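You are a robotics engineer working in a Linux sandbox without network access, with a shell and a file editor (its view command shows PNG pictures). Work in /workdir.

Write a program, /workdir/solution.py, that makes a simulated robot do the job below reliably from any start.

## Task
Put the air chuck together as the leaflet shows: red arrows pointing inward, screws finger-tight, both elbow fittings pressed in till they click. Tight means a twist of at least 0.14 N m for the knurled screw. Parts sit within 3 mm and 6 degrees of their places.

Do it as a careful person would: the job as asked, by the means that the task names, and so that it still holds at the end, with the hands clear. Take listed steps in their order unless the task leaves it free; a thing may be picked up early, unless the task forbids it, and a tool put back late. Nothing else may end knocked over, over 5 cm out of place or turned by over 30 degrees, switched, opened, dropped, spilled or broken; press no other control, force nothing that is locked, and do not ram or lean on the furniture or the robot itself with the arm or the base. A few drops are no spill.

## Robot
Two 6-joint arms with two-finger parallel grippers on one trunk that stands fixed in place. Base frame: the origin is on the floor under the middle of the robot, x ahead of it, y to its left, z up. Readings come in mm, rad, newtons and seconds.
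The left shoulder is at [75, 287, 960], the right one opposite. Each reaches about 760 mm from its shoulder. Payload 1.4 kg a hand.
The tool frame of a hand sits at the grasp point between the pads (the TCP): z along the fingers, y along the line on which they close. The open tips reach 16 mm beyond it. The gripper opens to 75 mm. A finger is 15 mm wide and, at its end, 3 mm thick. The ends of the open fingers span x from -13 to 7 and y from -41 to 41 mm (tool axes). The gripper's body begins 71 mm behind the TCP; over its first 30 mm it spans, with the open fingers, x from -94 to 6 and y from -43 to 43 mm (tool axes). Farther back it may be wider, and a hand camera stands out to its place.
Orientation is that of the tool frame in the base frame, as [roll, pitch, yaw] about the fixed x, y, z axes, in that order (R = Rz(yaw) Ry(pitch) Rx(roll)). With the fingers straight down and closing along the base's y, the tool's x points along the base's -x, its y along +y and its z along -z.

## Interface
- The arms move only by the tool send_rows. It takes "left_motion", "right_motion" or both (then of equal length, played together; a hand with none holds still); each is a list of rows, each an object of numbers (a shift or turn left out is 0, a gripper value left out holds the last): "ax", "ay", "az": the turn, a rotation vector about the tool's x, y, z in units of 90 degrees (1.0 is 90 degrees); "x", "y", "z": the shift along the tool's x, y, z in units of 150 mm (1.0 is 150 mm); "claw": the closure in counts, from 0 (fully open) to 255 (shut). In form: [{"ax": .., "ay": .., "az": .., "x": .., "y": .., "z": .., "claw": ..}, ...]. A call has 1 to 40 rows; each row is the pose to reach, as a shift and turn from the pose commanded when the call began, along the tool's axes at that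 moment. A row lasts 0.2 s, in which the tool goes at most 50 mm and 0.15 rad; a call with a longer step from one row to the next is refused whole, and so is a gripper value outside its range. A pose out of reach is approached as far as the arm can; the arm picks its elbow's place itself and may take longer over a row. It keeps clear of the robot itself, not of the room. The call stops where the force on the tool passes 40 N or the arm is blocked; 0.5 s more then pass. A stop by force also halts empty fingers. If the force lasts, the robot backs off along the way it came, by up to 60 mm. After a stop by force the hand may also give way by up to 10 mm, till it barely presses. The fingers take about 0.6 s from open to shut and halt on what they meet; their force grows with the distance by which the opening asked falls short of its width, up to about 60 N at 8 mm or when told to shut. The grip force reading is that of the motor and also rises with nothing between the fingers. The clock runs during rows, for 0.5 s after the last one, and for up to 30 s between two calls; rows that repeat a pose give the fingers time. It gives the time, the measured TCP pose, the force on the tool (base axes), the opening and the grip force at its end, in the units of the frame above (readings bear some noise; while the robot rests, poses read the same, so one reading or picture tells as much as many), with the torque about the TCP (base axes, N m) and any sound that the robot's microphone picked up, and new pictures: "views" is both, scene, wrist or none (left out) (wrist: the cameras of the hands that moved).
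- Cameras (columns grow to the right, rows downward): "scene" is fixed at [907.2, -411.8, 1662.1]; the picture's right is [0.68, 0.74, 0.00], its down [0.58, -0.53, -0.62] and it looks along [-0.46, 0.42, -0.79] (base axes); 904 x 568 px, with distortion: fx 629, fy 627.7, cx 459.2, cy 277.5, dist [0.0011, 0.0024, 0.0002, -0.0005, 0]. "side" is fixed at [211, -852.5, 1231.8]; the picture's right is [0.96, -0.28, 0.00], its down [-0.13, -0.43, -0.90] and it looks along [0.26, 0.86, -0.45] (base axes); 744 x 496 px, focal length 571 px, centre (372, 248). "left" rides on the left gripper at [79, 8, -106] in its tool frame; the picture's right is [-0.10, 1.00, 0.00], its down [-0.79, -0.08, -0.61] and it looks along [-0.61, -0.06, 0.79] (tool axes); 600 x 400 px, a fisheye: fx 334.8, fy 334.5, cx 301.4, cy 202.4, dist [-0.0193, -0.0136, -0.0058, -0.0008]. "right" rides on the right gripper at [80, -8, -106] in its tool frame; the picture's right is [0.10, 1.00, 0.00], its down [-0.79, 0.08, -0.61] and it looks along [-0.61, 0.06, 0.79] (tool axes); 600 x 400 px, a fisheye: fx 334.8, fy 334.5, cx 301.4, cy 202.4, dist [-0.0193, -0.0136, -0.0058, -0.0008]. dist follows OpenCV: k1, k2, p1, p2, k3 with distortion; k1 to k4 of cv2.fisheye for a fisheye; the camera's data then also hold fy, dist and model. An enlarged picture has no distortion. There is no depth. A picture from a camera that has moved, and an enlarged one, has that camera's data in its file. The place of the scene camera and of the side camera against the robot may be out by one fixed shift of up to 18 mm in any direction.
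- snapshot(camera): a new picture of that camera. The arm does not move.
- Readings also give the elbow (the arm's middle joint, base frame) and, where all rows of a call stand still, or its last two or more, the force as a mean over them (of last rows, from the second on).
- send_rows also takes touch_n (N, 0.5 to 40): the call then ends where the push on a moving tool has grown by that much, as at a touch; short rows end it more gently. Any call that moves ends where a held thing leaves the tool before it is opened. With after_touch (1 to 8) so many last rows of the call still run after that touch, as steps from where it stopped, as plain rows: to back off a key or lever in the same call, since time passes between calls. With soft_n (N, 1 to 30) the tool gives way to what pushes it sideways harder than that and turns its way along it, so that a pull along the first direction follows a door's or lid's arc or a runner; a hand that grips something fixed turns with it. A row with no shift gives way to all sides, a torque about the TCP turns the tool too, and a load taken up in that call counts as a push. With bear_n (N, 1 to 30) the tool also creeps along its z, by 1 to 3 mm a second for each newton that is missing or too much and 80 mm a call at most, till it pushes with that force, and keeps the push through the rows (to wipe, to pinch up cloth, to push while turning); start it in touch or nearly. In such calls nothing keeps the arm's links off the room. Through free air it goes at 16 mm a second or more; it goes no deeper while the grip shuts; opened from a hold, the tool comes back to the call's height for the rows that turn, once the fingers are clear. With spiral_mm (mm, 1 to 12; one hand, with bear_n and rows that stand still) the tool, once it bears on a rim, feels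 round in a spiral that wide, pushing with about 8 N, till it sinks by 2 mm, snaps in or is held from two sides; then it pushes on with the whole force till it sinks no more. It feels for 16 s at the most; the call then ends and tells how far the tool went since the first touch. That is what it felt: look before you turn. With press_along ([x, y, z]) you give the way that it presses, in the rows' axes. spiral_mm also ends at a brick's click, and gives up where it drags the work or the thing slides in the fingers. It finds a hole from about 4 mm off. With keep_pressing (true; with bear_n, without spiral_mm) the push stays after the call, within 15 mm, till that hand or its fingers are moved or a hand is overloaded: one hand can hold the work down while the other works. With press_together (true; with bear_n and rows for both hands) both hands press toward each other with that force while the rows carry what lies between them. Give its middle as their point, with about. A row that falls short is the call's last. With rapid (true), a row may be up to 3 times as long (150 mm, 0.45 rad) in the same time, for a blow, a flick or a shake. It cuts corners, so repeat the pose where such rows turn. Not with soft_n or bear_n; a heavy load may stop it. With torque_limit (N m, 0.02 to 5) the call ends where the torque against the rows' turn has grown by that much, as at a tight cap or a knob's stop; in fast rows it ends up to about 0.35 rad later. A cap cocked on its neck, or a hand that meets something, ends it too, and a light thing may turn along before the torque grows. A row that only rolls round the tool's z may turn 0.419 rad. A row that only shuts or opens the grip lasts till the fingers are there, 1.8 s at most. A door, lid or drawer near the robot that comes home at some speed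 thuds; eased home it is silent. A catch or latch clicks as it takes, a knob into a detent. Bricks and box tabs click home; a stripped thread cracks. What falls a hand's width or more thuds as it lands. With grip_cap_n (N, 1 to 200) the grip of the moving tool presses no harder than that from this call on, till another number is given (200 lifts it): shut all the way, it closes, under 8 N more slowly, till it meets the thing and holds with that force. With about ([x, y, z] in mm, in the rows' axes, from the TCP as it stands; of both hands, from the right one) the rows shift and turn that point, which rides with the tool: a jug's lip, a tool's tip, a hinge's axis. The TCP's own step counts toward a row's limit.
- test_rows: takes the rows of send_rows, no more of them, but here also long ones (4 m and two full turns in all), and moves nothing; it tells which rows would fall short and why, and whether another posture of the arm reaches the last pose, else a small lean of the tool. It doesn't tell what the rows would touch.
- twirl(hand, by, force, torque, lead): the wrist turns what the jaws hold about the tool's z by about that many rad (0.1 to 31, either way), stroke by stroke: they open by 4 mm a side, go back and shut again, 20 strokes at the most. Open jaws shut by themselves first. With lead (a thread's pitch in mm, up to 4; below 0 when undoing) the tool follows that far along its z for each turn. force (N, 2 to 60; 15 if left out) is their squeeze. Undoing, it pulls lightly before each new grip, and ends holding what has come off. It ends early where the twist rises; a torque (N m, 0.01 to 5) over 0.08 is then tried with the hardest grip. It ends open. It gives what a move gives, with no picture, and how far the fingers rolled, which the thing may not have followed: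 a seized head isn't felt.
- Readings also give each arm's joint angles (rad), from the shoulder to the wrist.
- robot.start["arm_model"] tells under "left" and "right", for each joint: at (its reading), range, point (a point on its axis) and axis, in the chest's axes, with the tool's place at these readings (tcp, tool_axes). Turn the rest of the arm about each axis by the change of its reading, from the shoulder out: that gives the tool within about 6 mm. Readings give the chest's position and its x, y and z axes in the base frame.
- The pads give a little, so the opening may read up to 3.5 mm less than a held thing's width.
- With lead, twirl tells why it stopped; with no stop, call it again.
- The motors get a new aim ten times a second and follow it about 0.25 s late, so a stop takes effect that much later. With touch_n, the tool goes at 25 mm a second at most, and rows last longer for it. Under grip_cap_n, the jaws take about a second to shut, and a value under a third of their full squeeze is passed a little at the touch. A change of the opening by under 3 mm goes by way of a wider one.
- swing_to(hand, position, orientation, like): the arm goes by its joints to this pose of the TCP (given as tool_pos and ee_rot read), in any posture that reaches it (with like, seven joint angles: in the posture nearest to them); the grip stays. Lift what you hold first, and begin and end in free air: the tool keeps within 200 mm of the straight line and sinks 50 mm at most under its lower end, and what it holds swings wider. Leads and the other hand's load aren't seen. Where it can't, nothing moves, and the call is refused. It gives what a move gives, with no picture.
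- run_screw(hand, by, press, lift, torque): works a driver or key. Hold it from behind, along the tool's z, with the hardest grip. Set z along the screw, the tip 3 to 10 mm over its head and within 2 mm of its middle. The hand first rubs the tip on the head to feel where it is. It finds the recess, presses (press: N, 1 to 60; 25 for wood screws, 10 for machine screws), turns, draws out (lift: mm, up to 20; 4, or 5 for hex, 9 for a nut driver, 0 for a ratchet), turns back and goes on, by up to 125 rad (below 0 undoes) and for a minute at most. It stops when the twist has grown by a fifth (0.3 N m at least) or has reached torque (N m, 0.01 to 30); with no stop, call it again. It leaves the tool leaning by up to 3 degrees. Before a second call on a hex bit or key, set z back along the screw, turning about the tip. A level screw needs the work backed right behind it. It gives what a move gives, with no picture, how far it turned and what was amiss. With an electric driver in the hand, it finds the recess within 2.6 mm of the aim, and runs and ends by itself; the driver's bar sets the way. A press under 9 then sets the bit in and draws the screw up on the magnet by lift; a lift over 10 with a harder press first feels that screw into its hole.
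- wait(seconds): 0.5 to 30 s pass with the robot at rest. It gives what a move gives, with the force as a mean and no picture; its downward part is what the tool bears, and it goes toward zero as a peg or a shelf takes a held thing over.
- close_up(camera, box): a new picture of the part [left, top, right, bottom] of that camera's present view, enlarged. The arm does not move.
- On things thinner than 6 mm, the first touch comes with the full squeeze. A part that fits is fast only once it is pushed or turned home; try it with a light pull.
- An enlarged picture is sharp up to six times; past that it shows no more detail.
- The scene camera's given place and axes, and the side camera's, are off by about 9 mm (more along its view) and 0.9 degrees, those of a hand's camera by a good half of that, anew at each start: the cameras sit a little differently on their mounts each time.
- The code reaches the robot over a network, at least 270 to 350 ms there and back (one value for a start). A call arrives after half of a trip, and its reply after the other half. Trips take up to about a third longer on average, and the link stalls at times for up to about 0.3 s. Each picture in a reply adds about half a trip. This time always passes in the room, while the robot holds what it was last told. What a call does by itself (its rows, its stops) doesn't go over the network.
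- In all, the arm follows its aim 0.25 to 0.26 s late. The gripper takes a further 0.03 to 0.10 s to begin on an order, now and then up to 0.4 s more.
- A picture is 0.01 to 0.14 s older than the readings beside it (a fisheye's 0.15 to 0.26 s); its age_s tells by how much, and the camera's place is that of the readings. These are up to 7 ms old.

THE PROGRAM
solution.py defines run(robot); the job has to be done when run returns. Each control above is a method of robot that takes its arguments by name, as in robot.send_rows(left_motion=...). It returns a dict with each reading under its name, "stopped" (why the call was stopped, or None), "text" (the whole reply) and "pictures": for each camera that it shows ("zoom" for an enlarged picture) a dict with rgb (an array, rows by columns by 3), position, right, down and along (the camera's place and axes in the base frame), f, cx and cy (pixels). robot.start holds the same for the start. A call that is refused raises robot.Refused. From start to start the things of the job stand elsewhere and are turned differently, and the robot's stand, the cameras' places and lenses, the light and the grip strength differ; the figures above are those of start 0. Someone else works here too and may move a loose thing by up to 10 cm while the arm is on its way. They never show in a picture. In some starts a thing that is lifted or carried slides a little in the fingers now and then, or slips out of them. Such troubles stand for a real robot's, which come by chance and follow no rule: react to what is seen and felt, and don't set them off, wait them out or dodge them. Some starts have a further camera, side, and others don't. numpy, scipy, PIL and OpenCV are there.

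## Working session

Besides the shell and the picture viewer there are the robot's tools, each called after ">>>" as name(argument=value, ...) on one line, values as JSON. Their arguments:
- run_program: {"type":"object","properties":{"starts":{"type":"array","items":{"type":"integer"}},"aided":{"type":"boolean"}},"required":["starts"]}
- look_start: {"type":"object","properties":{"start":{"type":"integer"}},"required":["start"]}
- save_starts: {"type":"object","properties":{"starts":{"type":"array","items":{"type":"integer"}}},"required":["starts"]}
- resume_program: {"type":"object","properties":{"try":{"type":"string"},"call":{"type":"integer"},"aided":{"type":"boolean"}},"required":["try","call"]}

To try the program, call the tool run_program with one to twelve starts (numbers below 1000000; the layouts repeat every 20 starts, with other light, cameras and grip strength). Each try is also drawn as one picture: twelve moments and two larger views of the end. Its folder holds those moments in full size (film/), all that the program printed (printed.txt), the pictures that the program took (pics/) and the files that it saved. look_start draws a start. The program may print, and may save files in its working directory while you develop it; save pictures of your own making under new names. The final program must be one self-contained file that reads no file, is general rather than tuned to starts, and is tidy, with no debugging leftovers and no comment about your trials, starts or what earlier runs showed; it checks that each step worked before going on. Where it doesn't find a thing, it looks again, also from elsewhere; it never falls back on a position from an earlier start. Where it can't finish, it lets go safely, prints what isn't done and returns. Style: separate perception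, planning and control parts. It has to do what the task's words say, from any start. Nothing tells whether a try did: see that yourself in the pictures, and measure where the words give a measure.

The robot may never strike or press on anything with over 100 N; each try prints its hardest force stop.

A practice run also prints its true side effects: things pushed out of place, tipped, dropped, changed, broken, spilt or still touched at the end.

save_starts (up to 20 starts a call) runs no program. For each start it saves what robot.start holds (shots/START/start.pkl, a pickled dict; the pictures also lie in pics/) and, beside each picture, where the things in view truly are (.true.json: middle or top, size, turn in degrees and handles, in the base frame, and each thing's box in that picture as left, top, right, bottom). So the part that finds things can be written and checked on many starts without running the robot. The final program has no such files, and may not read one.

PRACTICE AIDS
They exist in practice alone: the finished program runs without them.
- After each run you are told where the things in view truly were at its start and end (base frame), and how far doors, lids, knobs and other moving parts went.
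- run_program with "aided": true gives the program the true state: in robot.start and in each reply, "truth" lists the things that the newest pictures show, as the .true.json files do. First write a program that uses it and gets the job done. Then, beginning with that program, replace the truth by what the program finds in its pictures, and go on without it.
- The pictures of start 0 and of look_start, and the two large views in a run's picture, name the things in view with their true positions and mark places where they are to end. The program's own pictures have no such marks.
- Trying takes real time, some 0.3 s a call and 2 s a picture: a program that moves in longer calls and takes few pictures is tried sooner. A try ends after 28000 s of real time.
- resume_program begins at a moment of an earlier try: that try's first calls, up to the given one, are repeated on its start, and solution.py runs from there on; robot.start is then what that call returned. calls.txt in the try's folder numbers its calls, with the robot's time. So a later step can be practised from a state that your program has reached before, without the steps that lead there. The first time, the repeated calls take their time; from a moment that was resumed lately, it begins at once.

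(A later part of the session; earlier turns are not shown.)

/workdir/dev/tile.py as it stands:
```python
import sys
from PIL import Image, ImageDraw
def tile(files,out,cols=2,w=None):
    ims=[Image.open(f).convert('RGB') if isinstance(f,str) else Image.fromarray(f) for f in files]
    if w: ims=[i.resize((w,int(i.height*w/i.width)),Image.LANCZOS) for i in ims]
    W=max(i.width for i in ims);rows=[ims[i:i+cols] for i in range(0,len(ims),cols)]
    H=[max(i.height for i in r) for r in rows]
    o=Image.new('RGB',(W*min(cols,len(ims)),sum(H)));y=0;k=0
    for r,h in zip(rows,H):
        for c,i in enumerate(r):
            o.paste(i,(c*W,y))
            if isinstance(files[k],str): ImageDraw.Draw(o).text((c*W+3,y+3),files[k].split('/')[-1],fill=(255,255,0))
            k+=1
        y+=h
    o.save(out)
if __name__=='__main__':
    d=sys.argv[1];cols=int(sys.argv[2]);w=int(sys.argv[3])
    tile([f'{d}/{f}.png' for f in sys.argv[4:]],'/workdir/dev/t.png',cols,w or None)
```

```bash
cd /workdir; cat src/g_cell.py src/h_handle.py
```

```text
# ======================================================================================
# The work cell: both hands, what is known of the bench, and the ways to look and to travel
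# ======================================================================================

BODY = Body()


def ring_of_points(centre, radius, heights=(0,)):
    a = np.arange(12) * np.pi / 6
    return np.vstack([centre + np.c_[radius * np.cos(a), radius * np.sin(a), np.full(12, z)] for z in heights])


class Cell:
    def __init__(self, robot):
        self.left, self.right = self.hands = Hand(robot, 'left'), Hand(robot, 'right')
        self.left.other, self.right.other = self.right, self.left
        self.body = flat(560, 0, 804)
        self.loose, self.fitted = [], []

    def hand(self, side):
        return self.left if side == 'left' else self.right

    @property
    def models(self):
        return {hand.side: hand.model for hand in self.hands}

    def level(self, z):
        return self.body[2, 3] + z

    def solids(self, but=None):
        """Everything known on the bench."""
        return [(BODY, self.body)] + [thing.solid for thing in self.fitted + self.loose if thing is not but]

    # ---- travelling

    def travel(self, hand, T, width=None, but=None):
        """Takes the tool to the pose T over everything on the bench; the other arm makes way if need be."""
        hand.fix = np.eye(4)
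        points = Gripper(hand.width if width is None else width).hull(hand.model.mount)[::2]
        if hand.load:
            points = np.vstack([points, apply(hand.load.T, hand.load.kind.shape.edges(np.full(3, 300.0))[0])])
        solids = self.solids(but) + [level_solid(self.level(TRAY))]
        path = plan_path(hand.model, hand.q, within_limits(hand.joints(T)), points, solids)
        gaps = [balls_gap(arm_balls(hand.model, q, 75), hand.other.balls) for q in path[::2]]
        if min(gaps) < min(gaps[0] - 3, 10) and not hand.other.load:
            self.park(hand.other)
        hand.follow(path[1:], width, 0.5 if hand.load else 0.85)

    def park(self, hand):
        self.travel(hand, self.lookout(hand), 75)

    def lookout(self, hand, out=330, aside=300, tilt=12):
        return pose((out, aside * hand.linkage.sign, self.level(156)), tool_turn(0, tilt))

    # ---- looking

    def view(self, hand, points):
        return View(hand.picture(points), hand.camera, hand.solids[:1] + hand.other.solids[:1])

    def register(self, hand, centre, radius, extra=()):
        """A view of the chuck round a point; the chuck's edges in it tell where the camera truly is."""
        view = self.view(hand, ring_of_points(centre, radius, (-0.3 * radius, 0.3 * radius)))
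        covers = [thing for thing in self.fitted if thing.kind is COVER]
        chuck = Group([(BODY, np.eye(4))] + [(COVER.shape, inv(self.body) @ thing.T) for thing in covers])
        others = [thing.solid for thing in self.fitted if thing.kind is not COVER] + list(extra)
        others += hand.solids[1:] + hand.other.solids[1:]
        prior = prior_about(self.body, pose(centre), 2.0, 0.4)
        fit = fit_shape(view, chuck, self.body, prior, 2.5, others)
        if fit.share < 0.68:
            starts = search_shape(view, chuck, self.body, 10, (0,), 1.0, others, level=False)
            fits = [fit_shape(view, chuck, self.body, prior / 4, 4, others, T) for T in starts]
            fit = max([fit, *fits], key=lambda f: f.share)
        correction = self.body @ inv(fit.T)
        say('  register', hand.side, 'share %.2f' % fit.share, fit.count, 'corr', apply(correction, centre) - centre, rotvec(correction) / DEG)  #DBG
        if fit.share > 0.5 and fit.count > 60:
            hand.fix = correction @ hand.fix
            view.camera = hand.camera
            view.blockers = hand.solids[:1] + hand.other.solids[:1]
            view.chuck = (chuck, self.body)  #DBG
            return view
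        shot('register', view, [(chuck, fit.T)], others)  #DBG
        raise NotSeen('the chuck is not recognised')

    def watch(self, watcher, shape, T, across=None, shunned=()):
        """Puts a hand's camera where it sees a part, if given then across the line of sight from another eye."""
        solids = self.solids() + watcher.other.solids[:1] + [level_solid(self.level(TRAY))]
        tool = plan_look(watcher.model, shape, T, solids, watcher.other.balls, across, shunned)
        if tool is None:
            raise NotSeen('there is no place to watch from')
        say(' watch from', tool[:3, 3], heading_of(tool), 180 - tilt_of(tool))  #DBG
        self.travel(watcher, tool, 75)

    def sights(self, hand, thing):
        """Two views of a thing in the chuck: from where the cameras are if they see it, or else from new places."""
        shape, views, eyes = thing.kind.shape, [], []
        for tries, looker in enumerate([hand, hand.other, hand, hand, hand.other, hand]):
            try:
                if tries > 1:
                    self.park(looker.other)
                    self.watch(looker, shape, thing.T, views[0].camera[:3, 3] if views else None, eyes)
                eye, seen = looker.camera[:3, 3], apply(inv(looker.camera), thing.middle)
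                hiding = self.solids(thing) + hand.solids + hand.other.solids
                if tries > 1 or (norm(seen[:2]) < 0.55 * seen[2] < 190 and share_shown(eye, shape, thing.T, hiding) > 0.6):
                    eyes.append(eye)
                    views.append(self.register(looker, thing.middle, max(shape.radius + 14, 65), [thing.solid]))
            except NotSeen:
                continue
            if len(views) == 2:
                break
        return views

    # ---- calibration

    def sight_fingers(self, hand, calibration):
        """Finds where the camera sits on the hand from its own fingers."""
        T, info, mount = np.eye(4), spread(8, 0.5), hand.model.mount
        for width, span in ((75, 8), (25, 0)):
            hand.set_jaws(width)
            corners = [(0, -width / 2 - 22, 20), (0, width / 2 + 22, 20), (7, 0, -30), (16, 0, 32)]
            view = View(hand.picture(apply(hand.T, corners)), mount)
            offsets = {(a * 0.7 - c * 0.6, b, a * 0.6 + c * 0.8) for a in (-span, 0, span) for b in (-span, 0, span)
                       for c in (-span, 0, span)}
            fit = max((fit_shape(view, Fingertips(width), T, info, 2 + span / 2, start=shifted(T, d)) for d in offsets),
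                      key=lambda f: f.share)
            say('tips', hand.side, width, fit.share, untwist(fit.T) * [1, 1, 1, 57, 57, 57])  #DBG
            if fit.share < 0.7:
                return False
            T, info = fit.T, info + fit.info
        calibration.add_seat(hand.side, inv(T) @ mount, info)
        return True

    def sight_body(self, hand, calibration, span):
        """Adds a sighting of the chuck body, which may be span mm off its supposed place."""
        view = self.view(hand, ring_of_points(apply(self.body, (-10, 0, 0)), 85 + span / 2, (0, -35)))
        wide = span > 30
        starts = search_shape(view, BODY, self.body, span, range(-12, 13, 3) if wide else (-2, 0, 2), 4 if wide else 2,
                              keep=5 if wide else 3)
        fit = max((fit_shape(view, BODY, T, spread(15, 4), 8 if wide else 4) for T in starts), key=lambda f: f.share)
        say('body', hand.side, 'share %.2f' % fit.share, fit.count, 'off', untwist(inv(self.body) @ fit.T) * [1, 1, 1, 57, 57, 57])  #DBG
        if fit.share < 0.68:
            shot('body', view, [(BODY, fit.T)])  #DBG
            return False
        calibration.add(hand.side, hand.q, hand.strain, inv(fit.T) @ view.camera, fit.info)
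        self.body = calibration.body
        return True

    def calibrate(self):
        """Finds the chuck body, and from several sides of it the errors of both arms."""
        calibration = Calibration(self.models, self.body[:3, 3])
        for hand in self.hands:
            hand.follow([hand.joints(self.lookout(hand, 380, 300, 0))], 75)
        stations = [(260, -30, 40, 10), (220, -85, 25, 10), (220, 12, 28, 10), (170, -30, 22, 0), (200, -55, 38, 15),
                    (300, -5, 30, 0), (260, -60, 30, 15), (240, -15, 35, 15), (200, -45, 28, 10)]
        for hand in self.hands:
            for aside in (300, 380, 220):
                if self.sight_fingers(hand, calibration):
                    break
                self.travel(hand, self.lookout(hand, 420, aside, 10))
            else:
                raise Failure(f'the {hand.side} camera does not find its fingers')
            sightings = 0
            for distance, heading, elevation, above in stations:
                T = look_pose(hand.model, self.body[:3, 3], distance, heading * hand.linkage.sign, elevation, above)
                if sightings < 6 and hand.model.room(T) > 0.02:
                    self.travel(hand, T, 75)
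                    sightings += self.sight_body(hand, calibration, 18 if sightings else 80)
            if sightings < 4:
                raise Failure('the chuck body is not found')
            self.park(hand)
        say('calibrated', calibration.place, *[h.model.values * np.r_[[1e3] * 18, 1, 1, 1, 1e3, 1e3, 1e3] for h in self.hands], sep='\n')  #DBG

    # ---- finding loose parts

    def survey(self, hand, kinds, station=(330, 300, 12), reach=(320, 740, 90, 540)):
        """Looks over one half of the bench and notes the parts of these kinds that it sees."""
        sign = hand.linkage.sign
        self.travel(hand, self.lookout(hand, *station), 75)
        area = (*reach[:2], *sorted(sign * np.array(reach[2:])))
        view = self.view(hand, [(x, y, self.level(TRAY)) for x in area[:2] for y in area[2:]])
        for kind in kinds:
            self.loose = [thing for thing in self.loose if thing.kind is not kind or thing.T[1, 3] * sign < 0]
            support = [level_solid(self.level(TRAY if kind is SCREW else kind.level) - 1)]
            box = area if kind.big else (area[0], 530, *area[2:])
            poses = scan(view, kind, pose((0, 0, self.level(kind.level))), box, support, 3 if kind.big else 8)
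            for fit in sorted((refine(view, kind, T, support) for T in poses), key=lambda f: -f.share):
                thing = Thing(kind, fit.T, fit.share)
                taken = clearance(apply(fit.T, kind.marks), self.solids()) < 4
                if fit.share > (0.42 if kind.big else 0.62) and fit.count > 40 and not taken:
                    self.loose.append(thing)
        say('survey', *[(t.kind.name, round(t.share, 2), *t.T[:3, 3].round().tolist(), round(float(yaw_of(t.T)))) for t in self.loose])  #DBG
        shot('survey', view, [t.solid for t in self.loose])  #DBG


# ======================================================================================
# Handling: taking a part up, bringing it over its seat, and setting it in
# ======================================================================================


class Handler:
    def __init__(self, cell):
        self.cell = cell

    def look_at(self, hand, thing, span):
        """Measures a loose thing anew with the hand's own camera."""
        shape = thing.kind.shape
        view = self.cell.view(hand, ring_of_points(thing.middle, shape.radius + span + 4, (-12, 12)))
        others = [level_solid(thing.ground - 1)] + self.cell.solids(thing)
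        fit = refine(view, thing.kind, thing.T, others, span, 10 if span > 4 else 0, 3)
        say(' look', thing.kind.name, 'share %.2f' % fit.share, fit.count, 'moved', fit.T[:3, 3] - thing.T[:3, 3], 'yaw %.1f' % yaw_of(fit.T))  #DBG
        shot('look', view, [(shape, fit.T)], others)  #DBG
        if fit.share < 0.5:
            self.cell.loose.remove(thing)
            raise Failure(f'the {thing.kind.name} is not where it was')
        turn = norm(rotvec(fit.T @ inv(thing.T))) / DEG
        thing.update(fit, view.camera[:3, 3])
        if turn > 20:
            raise Failure(f'the {thing.kind.name} lies turned')

    def take(self, thing, move):
        """Grips a loose thing and lifts it."""
        cell, kind, hold, grip = self.cell, thing.kind, move.grip.hold, move.grip.T
        hand, opening = cell.hand(move.grip.side), hold.width + 2 * move.start.spare
        thing.T = planned = move.start.T

        def tool(lift=0.0):
            level = pose(thing.T[:3, 3], yawed(yaw_of(thing.T @ inv(planned))) @ planned[:3, :3])
            return shifted(level @ grip, UP * lift)

        cell.travel(hand, tool(55), min(opening + 20, 75))
        self.look_at(hand, thing, 8)
        hand.move(tool(25), opening)
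        for _ in range(4):
            hand.move(tool(), pace=0.2)
            self.look_at(hand, thing, 3)
            off = hand.T[:3, :3].T @ (tool()[:3, 3] - hand.T[:3, 3])
            say(' grasp off', off, rotvec(inv(hand.T) @ tool()) / DEG)  #DBG
            if norm(off) < 2.0:
                break
            hand.rise(6)
        hand.set_jaws(0, kind.squeeze)
        say(' gripped', hand.width)  #DBG
        cell.loose.remove(thing)
        if abs(hand.width + 1 - hold.width) > 3.5:
            hand.set_jaws(opening)
            hand.rise(40)
            raise Failure(f'the {kind.name} is not in the fingers')
        seen = inv(hand.T) @ thing.T
        tip = apply(seen, hold.point)
        square = turned(inv(grip), [0, rotvec(seen @ grip)[1], 0], FINGERTIP)
        hand.load = Thing(kind, shifted(square, (tip - FINGERTIP) * [1, 0, 1]))
        hand.rise(32)
        weigh(hand)  #DBG

    def set_down(self, hand, T, spare):
        """Stands the carried part on the bench at the pose T."""
        self.cell.travel(hand, shifted(T, UP * 16) @ inv(hand.load.T))
        hand.move(shifted(T, UP * 3) @ inv(hand.load.T), pace=0.15)
        hand.press(hand.load.middle, 1.2, shift=-3 * UP)
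        say(' set down', untwist(inv(T) @ hand.carried) * [1, 1, 1, 57, 57, 57])  #DBG
        hand.relax()
        thing = self.let_go(hand, spare, 35)
        thing.T, thing.handed = pose([*thing.T[:2, 3], T[2, 3]], T[:3, :3]), True
        self.cell.loose.append(thing)

    def both_views(self, hand, centre, radius):
        """Views of the carried part by its own camera and, if it finds the chuck from somewhere, by the other."""
        cell, watcher, eyes = self.cell, hand.other, []
        views = [cell.register(hand, centre, radius)]
        for tries in range(3):
            try:
                if tries:
                    cell.watch(watcher, hand.load.kind.shape, hand.carried, hand.camera[:3, 3], eyes)
                eyes.append(watcher.camera[:3, 3])
                return views + [cell.register(watcher, centre, radius)]
            except NotSeen:
                continue
        return views

    def measure(self, hand):
        """Measures the carried part against the chuck."""
        cell, load = self.cell, hand.load
        centre = apply(hand.carried, load.kind.shape.middle)
        radius = max(load.kind.shape.radius + 14, 55)
        views = self.both_views(hand, centre - UP * 8, radius)
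        for view in views:
            view.blockers = hand.solids[:1] + hand.other.solids[:1]
        prior = prior_about(hand.carried, hand.T @ pose(FINGERTIP), [2, 0.5, 2], [3, 3, 3] if load.kind.big else [1, 3, 1])
        starts = [hand.carried]
        fit = fit_shape(views, load.kind.shape, hand.carried, prior, 2.5, cell.solids())
        if fit.share < 0.65:
            starts = [shifted(turned(hand.carried, hand.T[:3, 1] * a * DEG, apply(hand.T, FINGERTIP)), hand.T[:3, :3] @ d)
                      for a in (-8, 0, 8) for d in ((0, 0, 0), (3, 0, 0), (-3, 0, 0), (0, 0, 3), (0, 0, -3))]
            fits = [fit_shape(views, load.kind.shape, hand.carried, prior / 4, 3, cell.solids(), T) for T in starts]
            fit = max([fit, *fits], key=lambda f: f.share)
        say(' measure share %.2f' % fit.share, fit.count, 'change', untwist(inv(hand.carried) @ fit.T) * [1, 1, 1, 57, 57, 57])  #DBG
        for view in views:  #DBG
            shot('measure', view, [(load.kind.shape, fit.T), view.chuck], cell.solids()[1:])  #DBG
        if fit.share < 0.4:
            raise Failure(f'the {load.kind.name} is not seen in the fingers')
        load.T = inv(hand.T) @ fit.T

    def landing(self, hand, foot, height):
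        """Where a point of the tool comes down to this height if the shoulder alone moves; and the Jacobian."""
        point = apply(hand.T, foot)
        J = hand.linkage.jacobian(hand.q + hand.model.values[:6], point)[:3]
        return point + J[:, 1] * (height - point[2]) / J[2, 1], J - np.outer(J[:, 1], J[2] / J[2, 1]), J

    def approach(self, hand, mouth, gap=5.0):
        """Brings the part gap mm over the pose mouth, on the line along which the shoulder alone lowers it."""
        for _ in range(3):
            J = hand.linkage.jacobian(hand.joints(mouth @ inv(hand.load.T)), mouth[:3, 3])[:3, 1]
            over = shifted(mouth, J / J[2] * gap)
            if hand.carried[2, 3] < over[2, 3] + 5:
                hand.rise(over[2, 3] + 8 - hand.carried[2, 3])
            hand.move(over @ inv(hand.load.T), pace=0.2)
            off, turn = self.errors(hand, mouth)
            say(' approach off', off, 'turn', turn, 'height %.1f' % (hand.carried[2, 3] - mouth[2, 3]))  #DBG
            if norm(off) < 3 and norm(turn) < 1.5 and hand.carried[2, 3] > mouth[2, 3] + 1.2:
                return

    def errors(self, hand, mouth):
        """By how much the part would miss the pose mouth: level shift (mm) and turn (degrees)."""
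        point = self.landing(hand, hand.load.T[:3, 3], mouth[2, 3])[0]
        return (mouth[:3, 3] - point)[:2], rotvec(mouth @ inv(hand.carried)) / DEG

    def trim(self, hand, mouth, play=0.7):
        """Turns two wrist joints a little, till the part would come down on the pose mouth."""
        for _ in range(4):
            off = self.errors(hand, mouth)[0]
            say('  trim off', off)  #DBG
            if norm(off) < play:
                return
            J = self.landing(hand, hand.load.T[:3, 3], mouth[2, 3])[1][:2, 3:5]
            step = np.linalg.solve(J.T @ J + 100 * np.eye(2), J.T @ off)
            step[np.abs(step) * np.linalg.norm(J, axis=0) < play / 2] = 0
            hand.nudge(np.r_[0, 0, 0, step, 0])

    def land(self, hand, height):
        """Lowers the part to this height with the shoulder alone."""
        J = self.landing(hand, hand.load.T[:3, 3], height)[2]
        hand.nudge(np.eye(6)[1] * (height - hand.carried[2, 3]) / J[2, 1], free=False)

    def enter(self, hand, mouth):
        """Sways the part on the rim of its seat; returns whether it has sunk in."""
        for sway in (0.4, 1.0, 1.8):
            off = (mouth - hand.carried)[:3, 3]
            hand.press(hand.load.T[:3, 3], 1.8, sway, [*off[:2], min(off[2], 0)])
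            say(' swayed', apply(inv(mouth), hand.carried[:3, 3]), rotvec(inv(mouth) @ hand.carried) / DEG)  #DBG
            if hand.carried[2, 3] < mouth[2, 3] - 2.2:
                return True
        return False

    def bed(self, hand, goal):
        """Pushes a part that has entered its seat down to the pose goal; returns whether it is there."""
        for force in (1.5, 2.5, 4.0):
            off = (goal - hand.carried)[:3, 3]
            hand.press(hand.load.T[:3, 3], force, 0.3 * force, [*off[:2], min(off[2], 0)])
            off = (goal - hand.carried)[:3, 3]
            say(' bedded', apply(inv(goal), hand.carried[:3, 3]), rotvec(inv(goal) @ hand.carried) / DEG)  #DBG
            if off[2] > -1.5 and (norm(off[:2]) < 1.2 or hand.load.kind is not SLIDE):
                break
        return off[2] > -2

    def insert(self, hand, goal, hold):
        """Sets the carried part into its seat, as far as the fingers let it go without force."""
        cell, kind = self.cell, hand.load.kind
        if hold.short:
            far = apply(goal, -hold.point * [1, 1, 0])
            goal = turned(goal, np.cross(unit(goal[:3, 3] - far), UP) * hold.short / (2 * norm(hold.point[:2])), far)
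        mouth = shifted(goal, UP * kind.depth)
        rim = cell.level(0) if kind is SPRING else mouth[2, 3]
        over = shifted(mouth, UP * (rim - mouth[2, 3] + 16))
        cell.travel(hand, over @ inv(hand.load.T))
        cell.watch(hand.other, kind.shape, hand.carried, hand.camera[:3, 3])
        for attempt in range(6):
            self.measure(hand)
            self.approach(hand, mouth)
            if kind is SPRING:
                cell.register(hand, apply(hand.carried, (0, 0, 45)), 70)
            else:
                self.measure(hand)
            self.trim(hand, mouth)
            self.land(hand, mouth[2, 3] - 1.5)
            say(' landed', apply(inv(mouth), hand.carried[:3, 3]), rotvec(inv(goal) @ hand.carried) / DEG)  #DBG
            done = self.enter(hand, mouth) and self.bed(hand, shifted(goal, UP * kind.proud))
            hand.relax()
            if done:
                return
            hand.rise(over[2, 3] - hand.carried[2, 3])
        raise Failure(f'the {kind.name} does not go in')

    def click_in(self, hand):
        """Pushes a fitting that stands in its port harder and harder, till it clicks."""
        for force in (8, 14, 20, 27):
            reply = hand.press(hand.load.T[:3, 3], force)
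            say(' click?', force, apply(inv(self.cell.body), hand.carried[:3, 3]), reply[hand.side + '_force'], reply.get('sound'))  #DBG
            hand.relax()
            if 'click' in reply['text']:
                return
        raise Failure('the fitting does not click')

    def run_down(self, T):
        """Turns the screw at the pose T in, stroke by stroke, till it is tight."""
        cell, hold = self.cell, Hold((0, 0, 24.5), 0, 20)
        side, tilt, first, last = plan_strokes(cell.models, hold, T, cell.solids())
        hand, grip = cell.hand(side), grip_pose(hold, tilt)
        tools = [pose(T[:3, 3], yawed(heading)) @ grip for heading in np.arange(first, last - 1, -5)]
        say('strokes', side, tilt, first, last)  #DBG
        cell.park(hand.other)
        cell.travel(hand, shifted(tools[0], UP * 22), 29)
        hand.move(tools[0], pace=0.2)
        for stroke in range(30):
            path = [hand.joints(tool) for tool in tools]
            hand.set_jaws(0, 30)
            z0, w0 = hand.T[2, 3], hand.width  #DBG
            torque = hand.wring(path, FINGERTIP, 2.5)
            say(' stroke', stroke, 'width', w0, hand.width, 'torque %.2f' % torque, 'off', untwist(inv(tools[-1]) @ hand.T) * [1, 1, 1, 57, 57, 57], 'dz %.1f' % (hand.T[2, 3] - z0))  #DBG
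            hand.relax()
            hand.set_jaws(29)
            if stroke % 3 == 0 or torque > 0.2:  #DBG
                v = cell.register(hand, apply(T, (0, 0, 15)), 50, [(SCREW.shape, T)]); f = max((fit_shape(v, SCREW.shape, shifted(T, UP * z), spread([.3, .3, 3], 1), 2.5, cell.solids()) for z in (0, 3, 6)), key=lambda f: f.share); say('  screw at', f.share, apply(inv(T), f.T[:3, 3])); shot('screw', v, [(SCREW.shape, f.T), v.chuck]); hand.fix = np.eye(4)  #DBG
            if torque > 0.25:
                hand.rise(25)
                return
            hand.follow(path[::-1], pace=0.85)
        hand.rise(25)
        raise Failure('the screw does not get tight')

    def let_go(self, hand, spare, rise):
        """Opens the fingers by spare mm a side and lifts them off; returns the thing as it was let go."""
        thing = Thing(hand.load.kind, hand.carried)
        hand.load = None
        hand.relax()
        hand.set_jaws(hand.width + 1 + 2 * spare)
        hand.rise(rise)
        return thing

    def inspect(self, hand, thing):
        """Measures a thing in the chuck from two sides."""
        cell, shape = self.cell, thing.kind.shape
        views = cell.sights(hand, thing)
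        starts = [shifted(thing.T, UP * z) for z in (0, 2.5, 5)]
        fits = [fit_shape(views, shape, T, spread(2, 3), 2.5, cell.solids(thing)) for T in starts]
        fit = max(fits, key=lambda f: f.share)
        say(' inspect share %.2f' % fit.share, fit.count, untwist(inv(thing.T) @ fit.T) * [1, 1, 1, 57, 57, 57])  #DBG
        for view in views:  #DBG
            shot('inspect', view, [(shape, fit.T), view.chuck], cell.solids()[1:])  #DBG
        return fit
```

```bash
cd /workdir; cat src/i_job.py src/e_kinds.py src/e_plan.py
```

```text
# ======================================================================================
# The job
# ======================================================================================

# The leaflet's steps: each part with its seat, in the frame of the chuck body.
SEATS = ([(SPRING, flat(*at, -49)) for at in Body.POCKETS]
         + [(PISTON, flat(0, 0, -29))]
         + [(SLIDE, flat(0, 0, 0, yaw) @ flat(41.2, 0, Body.NOTCH)) for yaw in (90, -90)]
         + [(RING, flat(0, 0, Body.STEP)), (COVER, flat(0, 0, 0))]
         + [(SCREW, flat(*at, -7)) for at in Body.SCREW_HOLES]
         + [(BLOCK, flat(0, 0, 0, yaw) @ flat(42, 0, 5)) for yaw in (0, 90, -90, 180)]
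         + [(ELBOW, flat(*at, Body.MANIFOLD)) for at in Body.PORTS])


class Job:
    def __init__(self, cell):
        self.cell, self.handler = cell, Handler(cell)

    def find(self, kind):
        """The loose part of this kind that lies nearest to the middle."""
        cell = self.cell
        for station in (None, (330, 300, 12), (380, 220, 20), (360, 380, 8)):
            if station:
                for hand in cell.hands:
                    cell.survey(hand, [kind], station)
            things = [thing for thing in cell.loose if thing.kind is kind]
            if things:
                return min(things, key=lambda thing: abs(thing.T[1, 3]))
        raise Failure(f'no loose {kind.name} is found')

    def plan(self, thing, goal):
        """The next move that takes a thing toward the pose goal."""
        cell, kind = self.cell, thing.kind
        near = cell.solids(thing)
        start = Place(kind, thing.T, near + [level_solid(thing.ground)], 30)
        seat = Place(kind, goal, near, kind.depth + (55 if kind is SPRING else 14), seat=True)
        bench = near + [level_solid(cell.level(Body.BENCH)), (Slab(110), pose((0, 0, cell.level(TRAY))))]
        spots = [Place(kind, flat(cell.body[0, 3] - 185, 0, cell.level(Body.BENCH), yaw), bench, 30)
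                 for yaw in range(0, kind.period or 1, 15)] if kind in (SPRING, SLIDE, BLOCK) else []
        grips = all_grips(cell.models, kind, range(0, 57, 4))
        for most in (0, 1, 2) if thing.handed else (1, 2):
            move = plan_route(grips, start, seat, spots if most else [], most)
            if move:
                g = move.grip; say('PLAN', kind.name, g.side, move.last, 'tilt %.0f hd %.0f %.0f' % (180 - tilt_of(g.T), heading_of(move.start.T @ g.T), heading_of(move.end.T @ g.T)), g.hold.point, g.hold.width, 'spare %.1f %.1f' % (move.start.spare, move.end.spare))  #DBG
                return move
        raise Failure(f'no grip takes the {kind.name} to its seat')

    def advance(self, kind, goal):
        """Makes one move; returns whether the part is then in its seat."""
        cell, handler = self.cell, self.handler
        thing = self.find(kind)
        move = self.plan(thing, goal)
        hand = cell.hand(move.grip.side)
        handler.take(thing, move)
        if not move.last:
            handler.set_down(hand, move.end.T, move.end.spare)
            return False
        handler.insert(hand, move.end.T, move.grip.hold)
        if kind is ELBOW:
            handler.click_in(hand)
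        thing = handler.let_go(hand, move.end.spare, kind.depth + (50 if kind is SPRING else 25))
        thing.T = move.end.T
        if kind is SCREW:
            handler.run_down(thing.T)
        fit = handler.inspect(hand, thing)
        cell.fitted.append(thing)
        return True

    def recover(self):
        for hand in self.cell.hands:
            if hand.load:
                raise Failure('still holding')
            hand.rise(30)

    def fit(self, kind, seat):
        for _ in range(6):
            try:
                if self.advance(kind, self.cell.body @ seat):
                    return
            except Failure as failure:
                say('FAILURE', failure)  #DBG
                self.recover()
        raise Failure(f'the {kind.name} could not be fitted')


# ======================================================================================
# The kinds of part: how each is recognised, held and seated
# ======================================================================================

TRAY, RAILS = Body.BENCH + 18, Body.BENCH + 14


class Hold:
    """Where the fingertips go on an upright part, their heading, and its width between them.

    short is how far above its seat the part must be let go, because the fingers are in the way.
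    """

    def __init__(self, point, heading, width, short=0.0):
        self.point, self.heading, self.width, self.short = np.array(point, float), heading, width, short


class Kind:
    """A kind of part.

    colour shows at the marks. period is the turn (degrees) after which it is the same, 0 if it is round; decoy is a
    turn after which it looks nearly the same. level is the height at which it is laid out. depth is how far it sinks
    into its seat, and of that it takes force or turning for the last proud mm. weight and squeeze are in N.
    """

    def __init__(self, name, shape, colour, marks, holds, level, depth, weight, period=0, decoy=0, proud=0, squeeze=200):
        self.name, self.shape, self.colour, self.marks = name, shape, colour, np.array(marks, float)
        self.holds, self.level, self.depth, self.weight = holds, level, depth, weight
        self.period, self.decoy, self.proud, self.squeeze = period, decoy, proud, squeeze

    @property
    def big(self):
        return self.shape.radius > 40

    def likenesses(self):
        """Turns about its axis that leave the part as it is."""
        return [flat(0, 0, 0, yaw) for yaw in np.arange(0, 360, self.period or 10)]


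SPRING = Kind('spring', Spring(), is_green, [(0, 0, 10)], [Hold((0, 0, 13), 0, 16)], TRAY, 4.8, 0.1, squeeze=25)
PISTON = Kind('piston', Piston(), is_yellow, [(30, 0, 6), (-30, 0, 6)], [Hold((0, 0, 10.5), 0, 46)], Body.BENCH, 29, 3.4)
SLIDE = Kind('slide', Slide(), is_red, [(-9, 0, 12.5)],
             [Hold((x, 0, 6), h, 16) for x in (-4, -12) for h in (0, 180)] + [Hold((0, 0, 6), h, 52) for h in (90, -90)],
             TRAY, 12, 0.5, period=360, decoy=180)
RING = Kind('ring', Ring(), is_red, [(74, 0, 6), (-74, 0, 6), (0, 74, 6), (0, -74, 6)],
            [Hold((0, y, 1.5), 0, 4.8, short=5.5) for y in (74.1, -74.1)], RAILS, 6, 0.2, squeeze=40)
COVER = Kind('cover', Cover(), is_dark, [(25, 25, 10), (-25, -25, 10)],
             [Hold(yawed(h) @ [0, y, 4.5], h, 55) for h in range(-90, 90, 10) for y in (47.5, -47.5)],
             RAILS, 8, 4.3, period=180, decoy=90)
SCREW = Kind('screw', Screw(), is_dark, [(0, 0, 28)], [Hold((0, 0, 22), 0, 20)], TRAY - 12, 17, 0.3, proud=7)
BLOCK = Kind('block', Block(), is_grey, [(0, 0, 22)], [Hold((0, 0, 11), 0, 12), Hold((0, 0, 11), 90, 24)],
             TRAY, 5, 0.4, period=180)
ELBOW = Kind('elbow', Elbow(), is_white, [(0, 0, 22)], [Hold((0, 0, 9), 0, 14)], TRAY, 11, 0.1, period=360, proud=5)
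KINDS = [SPRING, SLIDE, RING, PISTON, COVER, SCREW, ELBOW, BLOCK]


class Thing:
    """One part and where it was last seen."""

    def __init__(self, kind, T, share=0.0):
        self.kind, self.T, self.share = kind, T, share
        self.doubt = np.eye(3) * 9.0
        self.handed = False

    @property
    def ground(self):
        """The height of the surface that it rests on, or that it sticks in."""
        return self.T[2, 3] + {SCREW: 12, RING: -3}.get(self.kind, 0)

    @property
    def middle(self):
        return apply(self.T, self.kind.shape.middle)

    @property
    def solid(self):
        return self.kind.shape, self.T

    def update(self, fit, eye):
        """Takes in a new sighting, which says little about the distance from its camera."""
        shape = self.kind.shape
        seen = apply(fit.T, shape.middle)
        error, ray = seen - self.middle, unit(seen - eye)
        doubt = 0.1 * np.eye(3) + np.outer(ray, ray) * (0.3 + shape.rough * norm(seen - eye) / shape.radius) ** 2
        before = self.doubt + np.eye(3) * (0.4 if norm(np.cross(error, ray)) < 5 else 100)
        gain = before @ np.linalg.inv(before + doubt)
        self.T, self.doubt, self.share = shifted(fit.T, gain @ error - error), before - gain @ before, fit.share


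# ======================================================================================
# Perception: finding loose parts
# ======================================================================================


def scan(view, kind, rest, area, others=(), keep=6, alone=True):
    """Likely poses of a kind within area (x0, x1, y0, y1); rest is how it would lie at x = y = 0.

    With alone, only patches of its colour that are not much larger than itself are tried.
    """
    shape, step, tile = kind.shape, 4.0 if kind.big else 1.5, 120 if kind.big else 48
    scale = view.scale(np.array([(area[0] + area[1]) / 2, (area[2] + area[3]) / 2, rest[2, 3]]))
    gate = kind.colour(cv2.blur(view.rgb, (3, 3)).astype(np.float32)).astype(np.uint8)
    if alone and not kind.big:
        _, labels, stats, _ = cv2.connectedComponentsWithStats(gate)
        gate[(stats[:, 2:4].max(1) > 70 * scale)[labels]] = 0
    gate = cv2.dilate(gate, np.ones((2 * int(scale * step) + 3,) * 2))
    side = np.arange(-tile / 2, tile / 2, step)
    shifts, scored = level_grid(side, side), []
    period = kind.period if tilt_of(rest) < 10 else 360
    turn = 20 if kind.big else 12
    for centre in level_grid(*(np.arange(a + tile / 2, b + tile / 2, tile) for a, b in (area[:2], area[2:]))):
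        for yaw in np.arange(0, period or 1, turn):
            T = flat(*centre, yaw) @ rest
            uv = view.project(apply(T, kind.marks) + shifts[:, None])
            at = np.clip(uv, 0, view.size - 1).astype(int)
            marked = shifts[(view.contains(uv) & (gate[at[..., 1], at[..., 0]] > 0)).mean(1) >= 0.5]
            if len(marked):
                score = score_places(view, shape, T, marked, step, others)
                scored += [(score[i], shifted(T, marked[i])) for i in np.argsort(-score)[:40:4] if score[i] > 0.06]
    return distinct(scored, shape.radius, keep, turn=181)


def refine(view, kind, T, others=(), span=3.0, turn=10, height=2.0):
    """The best fit of a resting thing near the pose T."""
    turns = kind.period or tilt_of(T) > 10
    yaws = np.arange(-turn, turn + 1, 5) if turns else [0]
    starts = search_shape(view, kind.shape, T, span, yaws, 2.0 if kind.big else 1.0, others)
    if kind.decoy and turn:
        starts += [turned(S, S[:3, 2] * kind.decoy * DEG, S[:3, 3]) for S in starts]
    fits = [fit_shape(view, kind.shape, S, prior_about(S, pose(S[:3, 3]), [6, 6, height], [0.7, 0.7, 8 if turns else 0.01]),
                      4 if kind.big else 2, others) for S in starts]
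    return max(fits, key=lambda fit: fit.share)


def level_solid(z):
    """A table top at height z, as a solid."""
    return Slab(), pose((0, 0, z))


def prior_about(T, frame, shift, turn):
    """Information on the pose T, from standard deviations along and about the axes of another frame."""
    X = inv(frame) @ T
    R = X[:3, :3]
    carry = np.block([[R, np.cross(X[:3, 3], R.T).T], [np.zeros((3, 3)), R]])
    return carry.T @ spread(shift, turn) @ carry


# ======================================================================================
# Planning: grips, clearances, view points and paths
# ======================================================================================

FINGERTIP = np.array([3.0, 0.0, 16.0])


def clearance(points, solids, enough=30.0):
    """The least distance of points from (shape, pose) solids, up to enough."""
    least = enough
    for shape, T in solids:
        P = apply(inv(T), points)
        P = P[np.linalg.norm(P - shape.middle, axis=1) < shape.radius + least]
        if len(P):
            least = min(least, float(shape.distance(*P.T).min()))
    return least


def arm_balls(model, q, width):
    """Centres and radii of balls that cover an arm from its elbow to its fingertips."""
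    T, P, _ = model.linkage.frames(q + model.values[:6])
    w = width / 2
    hand = [(0, w, 5), (0, -w, 5), (-15, w, -25), (-15, -w, -25), (-40, 30, -65), (-40, -30, -65), (-44, 0, -100),
            (-44, 0, -145), (85, 0, -112), (35, 0, -118)]
    centres = np.vstack([apply(T, hand), P[4], np.linspace(P[3], P[2], 5)])
    return centres, np.array([14, 14, 28, 28, 48, 48, 62, 50, 32, 25, 50, 50, 45, 45, 45, 50])


def balls_gap(a, b):
    return float(np.min(np.linalg.norm(a[0][:, None] - b[0], axis=2) - a[1][:, None] - b[1]))


def grip_pose(hold, tilt):
    """The tool's pose in the part's frame."""
    R = tool_turn(hold.heading, tilt)
    return pose(hold.point - R @ FINGERTIP, R)


class Grip:
    """One arm's way to hold a kind of part; T is the tool's pose in the part's frame."""

    def __init__(self, side, model, hold, tilt, hull):
        self.side, self.model, self.hold, self.hull = side, model, hold, hull
        self.T = grip_pose(hold, tilt)
        self.cost = 0.7 + 0.4 * np.sin(tilt * DEG) ** 2


def all_grips(models, kind, tilts):
    hulls = {(side, hold.width): Gripper(hold.width + 3.2).hull(model.mount)
             for side, model in models.items() for hold in kind.holds}
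    return [Grip(side, model, hold, tilt, hulls[side, hold.width])
            for side, model in models.items() for hold in kind.holds for tilt in tilts]


class Stance:
    """A grip at a pose of its part: how awkward it is, and how far each finger may open there."""

    def __init__(self, cost=np.inf, T=None, gap=0.0):
        self.cost, self.T, self.spare = cost, T, np.clip(0.6 + gap, 1.6, 5.5)


class Place:
    """Where a part lies or is to go, what stands round it, and how high the hand has to rise from there."""

    def __init__(self, kind, T, solids, rise, seat=False):
        self.poses = [T @ turn for turn in kind.likenesses()]
        self.solids, self.rise, self.seat = solids, rise, seat

    def stance(self, grip):
        """The best of the part's like poses for a grip."""
        short = grip.hold.short if self.seat else 0
        reachable = []
        for T in self.poses:
            tool = shifted(T @ grip.T, UP * short)
            if abs(tool[2, 1]) < 0.2 and tool[2, 2] < -0.15:
                room = grip.model.room(tool)
                room = min(room, grip.model.room(shifted(tool, UP * self.rise))) if room > 0.03 else room
                if room > 0.03:
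                    across = T[1, 3] * grip.model.linkage.sign < -110
                    reachable.append((0.7 - 0.7 * np.tanh(room / 0.3) + 0.1 * abs(tool[0, 1]) + across, T, tool))
        best = Stance()
        for strain, T, tool in sorted(reachable, key=lambda r: r[0]):
            if strain < best.cost - 0.02:
                gap = min(clearance(apply(shifted(tool, UP * z), grip.hull), self.solids, 7) for z in (0, 10, 22))
                cost = strain + 2 - 2 * np.tanh(gap / 3)
                if gap > 0.3 and cost < best.cost:
                    best = Stance(cost, T, gap)
        return best


class Move:
    """A grip with its stances at both ends; last tells whether it ends in the seat."""

    def __init__(self, grip, start, end, last):
        self.grip, self.start, self.end, self.last = grip, start, end, last


def plan_route(grips, start, goal, spots, most):
    """The first Move of the easiest way from the place start to goal, with up to most stops at spots; or None."""
    stances = [[place.stance(grip) for grip in grips] for place in (start, goal)]
    own = np.array([grip.cost for grip in grips])

    def costs(row):
        return np.array([stance.cost for stance in row])

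    first, last = costs(stances[0]) + own, costs(stances[1])
    k = np.argmin(first + last)
    best, least = Move(grips[k], stances[0][k], stances[1][k], True), first[k] + last[k]
    if least > 2.1 and spots:
        useful = np.isfinite(np.minimum(first, last)) | (most > 1)
        between = [[spot.stance(grip) if use else Stance() for grip, use in zip(grips, useful)] for spot in spots]
        table, onward = np.array([costs(row) for row in between]), last
        for _ in range(most):
            via = table + np.min(table + own + onward, axis=1, keepdims=True)
            spot, k = np.unravel_index(np.argmin(via + first), via.shape)
            if via[spot, k] + first[k] < least:
                best, least = Move(grips[k], stances[0][k], between[spot][k], False), via[spot, k] + first[k]
            onward = via.min(0)
    say('route cost %.2f' % least)  #DBG
    return best if np.isfinite(least) else None


def plan_strokes(models, hold, T, solids):
    """The arm, tilt and the two headings between which a held screw at the pose T is turned farthest."""
    best = (0, None)
    for side, model in models.items():
        hull = Gripper(hold.width + 9).hull(model.mount)
        for tilt in range(16, 53, 4):
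            run = []
            for heading in range(130, -131, -5):
                tool = pose(T[:3, 3], yawed(heading)) @ grip_pose(hold, tilt)
                easy = min(model.room(tool), model.room(shifted(tool, UP * 20))) > 0.1
                run = run + [heading] if easy and clearance(apply(tool, hull), solids, 3) > 1.5 else []
                if len(run) - tilt / 20 > best[0]:
                    best = (len(run) - tilt / 20, (side, tilt, run[0], run[-1]))
    return best[1]


def look_pose(model, target, distance, heading, elevation, above=15):
    """The tool pose whose camera sees the target that many degrees above the picture's middle."""
    R = tool_turn(heading, 52.3 + above - elevation)
    way = yawed(heading) @ [np.cos(elevation * DEG), 0, -np.sin(elevation * DEG)]
    return pose(target - distance * way - R @ model.mount[:3, 3], R)


def share_shown(eye, shape, T, solids):
    """How much of a part's near side can be seen from the eye."""
    P = shape.edges(apply(inv(T), eye))[0]
    P = apply(T, P[::1 + len(P) // 80])
    own = unhidden(eye, P, [(shape, T)])
    return unhidden(eye, P[own], solids).sum() / max(own.sum(), 1)


def plan_look(model, shape, T, solids, other_arm, other_eye=None, shunned=()):
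    """The tool pose from which most of a part shows, if given then across another camera's line of sight."""
    target, best = apply(T, shape.middle), (0, None)
    hull = Gripper(75).hull(model.mount)[::3]
    for distance in (210, 260, 320):
        for heading in range(-105, 106, 15):
            for elevation in (23, 33, 43, 53, 63, 73):
                tool = look_pose(model, target, distance, heading, elevation)
                eye = (tool @ model.mount)[:3, 3]
                merit = (260 / distance) ** 0.4 * (1 + elevation / 150)
                if other_eye is not None:
                    merit *= norm(np.cross(unit(eye - target), unit(other_eye - target)))
                if merit < best[0] or model.room(tool) < 0.08 or any(norm(eye - e) < 70 for e in shunned):
                    continue
                balls = arm_balls(model, model.joints(tool), 75)
                if balls_gap(balls, other_arm) > 20 and clearance(apply(tool, hull), solids) > 25:
                    merit *= share_shown(eye, shape, T, [*solids, (Gripper(75), tool)])
                    best = max(best, (merit, tool), key=lambda b: b[0])
    return best[1]


def within_limits(q):
    return np.clip(q, JOINT_LOW + 0.01, JOINT_HIGH - 0.01)


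def plan_path(model, q0, q1, points, solids):
    """Joint angles from q0 to q1: up, across and down, no higher than it takes to keep points clear."""
    def gap(q):
        return clearance(apply(model.tool(q), points), solids)

    def at_height(q, z):
        T = model.tool(q)
        return within_limits(model.joints(shifted(T, UP * (z - T[2, 3]))))

    A, B = model.tool(q0), model.tool(q1)
    n = int(max(norm(A[:3, 3] - B[:3, 3]) / 20, np.abs(q1 - q0).max() / 0.1)) + 2
    ends = [min(gap(q) - 1, 15) for q in (q0, q1)]
    wanted = np.minimum(np.minimum(ends[0] + 2 * np.arange(n), ends[1] + 2 * np.arange(n)[::-1]), 15)
    for lift in (0, 15, 30, 50, 75, 100, 130):
        heights = np.maximum(np.linspace(A[2, 3], B[2, 3], n), min(A[2, 3], B[2, 3]) + lift)
        if lift > abs(A[2, 3] - B[2, 3]):
            heights[:] = heights.max()
        across = [at_height(q, z) for q, z in zip(np.linspace(q0, q1, n), heights)]
        if all(gap(q) >= least for q, least in zip(across, wanted)):
            break
    up = [at_height(q0, z) for z in np.arange(A[2, 3], heights[0] - 1, 8)]
    down = [at_height(q1, z) for z in np.arange(B[2, 3], heights[-1] - 1, 8)][::-1]
    return np.array([q0, *up[1:], *across, *down[:-1], q1])
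```

```bash
cd /workdir; cat dev/h.py dev/x6.py dev/build.py dev/L dev/T dev/ed.py dev/S.py
```

```text
# ---- development harness (not part of the final program)
import pickle,traceback,base64,zlib,time as _time,os
np.set_printoptions(precision=2,suppress=True,linewidth=220)
_f=open('log.txt','w');_N=dict(calls=0,t=0,pic=0,t0=_time.time());VIEWS=[];TRACE=[]
def say(*a,sep=' '): print('[%d %.0f]'%(_N['calls'],_N['t']),*a,sep=sep,file=_f,flush=True)
class Counted:
    def __init__(s,r): s.r=r;s.start=r.start
    def __getattr__(s,k):
        if k.startswith('__'): raise AttributeError(k)
        def call(**kw):
            _N['calls']+=1;r=getattr(s.r,k)(**kw);_N['t']=r.get('t',_N['t'])
            if r.get('sound') or 'sound' in r.get('text',''): say('SOUND',[l for l in r['text'].splitlines() if 'sound' in l])
            return r
        return call
def shot(tag,view,items,others=()):
    _N['pic']+=1;im=np.ascontiguousarray(np.clip((view.rgb/255.)**.75*255,0,255).astype('u1'))
    for it,col in zip(items,[(255,0,255),(0,255,0)]+[(0,255,255),(255,255,0)]*20):
        P,D,W=visible_edges(view,*it,[i for i in items if i is not it]+list(others))
        for u in view.project(apply(it[1],P)): cv2.circle(im,(int(u[0]*16),int(u[1]*16)),13,col,-1,cv2.LINE_AA,4)
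    cv2.imwrite('s%03d.jpg'%_N['pic'],im[...,::-1],[cv2.IMWRITE_JPEG_QUALITY,85]);say('   shot',_N['pic'],tag)
    pk=lambda L:[(type(s).__name__,getattr(s,'width',None),T) for s,T in L]
    VIEWS.append(dict(n=_N['pic'],tag=tag,jpg=cv2.imencode('.jpg',view.rgb,[cv2.IMWRITE_JPEG_QUALITY,95])[1].tobytes(),f=view.f,centre=view.centre,camera=view.camera,blockers=pk(view.blockers),items=pk(items),others=pk(others)))
_HK=('q','aim','leads','way','fix','width')
def _th(t): return t and (t.kind.name,{k:v for k,v in vars(t).items() if k!='kind'})
def _un(t):
    if not t: return None
    o=Thing([k for k in KINDS if k.name==t[0]][0],None);vars(o).update(t[1]);return o
def checkpoint(cell,name):
    s=dict(calls=_N['calls'],cell={k:v for k,v in vars(cell).items() if k not in('left','right','hands','loose','fitted')},loose=[_th(t) for t in cell.loose],fitted=[_th(t) for t in cell.fitted],
        hands=[dict({k:getattr(h,k) for k in _HK},lens=h.lens,frame=h.frame,mount=h.model.nominal_mount,values=h.model.values,load=_th(h.load)) for h in cell.hands])
    pickle.dump(s,open('cp_%s.pkl'%name,'wb'));say('CHECKPOINT',name,'real %.0f'%(_time.time()-_N['t0']))
def restore(robot):
    s=pickle.loads(zlib.decompress(base64.b64decode(STATE)));cell=Cell.__new__(Cell);vars(cell).update(s['cell']);_N['calls']=s['calls'];hs=[]
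    for side,d in zip(('left','right'),s['hands']):
        h=Hand.__new__(Hand);h.robot,h.side=robot,side;h.model=ArmModel(side,d['mount']);h.model.values=d['values'];h.linkage=h.model.linkage;h.lens,h.frame=d['lens'],d['frame']
        for k in _HK: setattr(h,k,d[k])
        h.load=_un(d['load']);hs.append(h)
    cell.left,cell.right=cell.hands=tuple(hs);hs[0].other,hs[1].other=hs[1],hs[0]
    cell.loose=[_un(t) for t in s['loose']];cell.fitted=[_un(t) for t in s['fitted']];return cell
def run(robot):
    robot=Counted(robot)
    try: exp(restore(robot) if STATE else Cell(robot))
    except Exception: say(traceback.format_exc());print(traceback.format_exc().splitlines()[-1])
    pickle.dump(TRACE,open('trace.pkl','wb'));pickle.dump(VIEWS,open('views.pkl','wb'))
def weigh(hand):
    if not WEIGH: return
    F=[]
    for d in(14,-14):
        T=shifted(hand.T,UP*d);hand.move(T,free=False,pace=.15);r=hand.play([hand.aim]*3);F.append((r[hand.side+'_force'][2],hand.T[2,3]-T[2,3]))
    say(' WEIGH',hand.load.kind.name,np.array(F).T)
WEIGH=False
STARTS={0: [255.1, 95.4, 1013.3], 1: [272.1, 451.2, 1012.4], 2: [319.5, 103.8, 986.2], 3: [245.3, 115.1, 1021.5], 4: [307.0, 138.7, 1014.7], 5: [302.6, 139.8, 985.9], 6: [267.3, 459.1, 1025.2], 7: [311.4, 118.8, 986.5], 8: [301.7, 143.2, 1015.6], 9: [264.7, 455.9, 982.5], 10: [301.5, 150.0, 1006.3], 11: [309.8, 124.8, 986.4], 12: [310.0, 123.6, 985.8], 13: [317.4, 108.7, 986.0], 14: [303.5, 140.8, 985.2], 15: [266.7, 459.3, 1028.3], 16: [300.3, 132.7, 986.1], 17: [258.8, 81.7, 1024.4], 18: [304.9, 134.3, 985.9], 19: [314.4, 117.3, 985.9]}
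def which(robot): return min(STARTS,key=lambda k:norm(np.array(STARTS[k])-robot.start['left_tool_pos']))
def exp(cell):
    k=which(cell.left.robot)
    if not STATE:
        cell.calibrate();cell.survey(cell.left,KINDS[:4]);cell.survey(cell.right,KINDS[4:]);checkpoint(cell,'survey')
    J=Job(cell)
    for i in [[1,3,4,5],[6,7,8,11],[16,17,7,12,13,14,15]][k%3]:
        if i==3: J.fit(*SEATS[0]);J.fit(*SEATS[2])
        say('=== SEAT',i);J.fit(*SEATS[i]);checkpoint(cell,'done%d'%i)
"""build.py [files] [cp=runs/X/cp_name.pkl] | final"""
import sys,glob,base64,zlib,pickle
src=''.join(open(f).read() for f in sorted(glob.glob('/workdir/src/*.py')));state=''
if sys.argv[1:]==['final']: src=''.join(l for l in src.splitlines(True) if not l.rstrip().endswith('#DBG'))
else:
    src+=open('/workdir/dev/h.py').read()
    for f in sys.argv[1:]:
        if f.startswith('cp='):
            raw=open(f[3:],'rb').read();state=base64.b64encode(zlib.compress(raw)).decode();print('resume at call',pickle.loads(raw)['calls'])
        else: src+='\n'+open(f).read()
    src+='\nSTATE=%r\n'%state
open('/workdir/solution.py','w').write(src);compile(src,'solution.py','exec');print(len(src.splitlines()),'lines')
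#!/bin/bash
# L run [from-pattern] [extra exclude]
sed -n "/${2:-CHECKPOINT survey}/,\$p" /workdir/runs/$1/log.txt | grep -Ev "follow|nudge|shot|route cost|watch from|^ |^Trace|^<run|^\$${3:+|$3}" | sed -E 's/ +/ /g; s/\[ /[/g; s/^\[([0-9]+) [0-9]+\]/\1/' | cut -c1-${W:-170}
#!/usr/bin/env python
# T cols width run:n,n ...
import sys;sys.path.insert(0,'/workdir/dev')
from tile import tile
F=[]
for a in sys.argv[3:]:
    r,ns=a.split(':');F+=['/workdir/runs/%s/s%03d.jpg'%(r,int(n)) for n in ns.split(',')]
tile(F,'/workdir/dev/t.png',int(sys.argv[1]),int(sys.argv[2]))
def sub(f,*pairs):
    s=open('/workdir/src/'+f).read()
    for a,b in zip(pairs[::2],pairs[1::2]):
        assert s.count(a)==1,(f,a,s.count(a))
        s=s.replace(a,b)
    open('/workdir/src/'+f,'w').write(s)
def cut(f,a,b,new):
    s=open('/workdir/src/'+f).read();i=s.index(a);j=s.index(b,i+1) if b else len(s);open('/workdir/src/'+f,'w').write(s[:i]+new+s[j:])
"""loads all src parts into this namespace, plus drawing helpers"""
import sys,glob,pickle,time,json,os
sys.path.insert(0,'/workdir/dev')
for _f in sorted(glob.glob('/workdir/src/*.py')): exec(compile(open(_f).read(),_f,'exec'))
from tile import tile
np.set_printoptions(precision=2,suppress=True,linewidth=200)
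def say(*a,**k): print(*a,end=" ")
def shot(*a): pass
TRACE=[]
def bright(rgb,g=.7): return np.clip((rgb/255.)**g*255,0,255).astype('u1')
def draw(view,items,s=1,others=(),size=10,cols=[(0,255,0),(255,0,255),(0,255,255),(255,255,0)]):
    im=cv2.resize(bright(view.rgb),None,fx=s,fy=s,interpolation=cv2.INTER_CUBIC)
    for it,col in zip(items,cols*9):
        shape,T=it
        P,D,W=visible_edges(view,shape,T,[i for i in items if i is not it]+list(others))
        for u in view.project(apply(T,P)):
            u=(u+.5)*s-.5;cv2.circle(im,(int(u[0]*16),int(u[1]*16)),size,col,-1,cv2.LINE_AA,4)
    return im
def load(run,tag=None):
    L=pickle.load(open(f'/workdir/runs/{run}/log.pkl','rb'))
    L=[e for e in L if tag is None or e['tag'].startswith(tag)]
    for e in L:
        if 'pic' in e: e['pic']['rgb']=cv2.imdecode(np.frombuffer(e['pic']['rgb'],np.uint8),-1)
    return L
def _mk(L):
    out=[]
    for n,w,T in L:
        if n=='Group': s=BODY
        elif n=='Gripper': s=Gripper(w)
        else: s=globals()[n]()
        out.append((s,T))
    return out
def views(run,tag=None,ns=None):
    out=[]
    for e in pickle.load(open(f'/workdir/runs/{run}/views.pkl','rb')):
        if (tag and e['tag']!=tag) or (ns and e['n'] not in ns): continue
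        v=View(dict(rgb=cv2.imdecode(np.frombuffer(e['jpg'],np.uint8),-1),f=e['f'],cx=e['centre'][0]+.5,cy=e['centre'][1]+.5),e['camera'],_mk(e['blockers']))
        v.items,v.others,v.n=_mk(e['items']),_mk(e['others']),e['n'];out.append(v)
    return out
```

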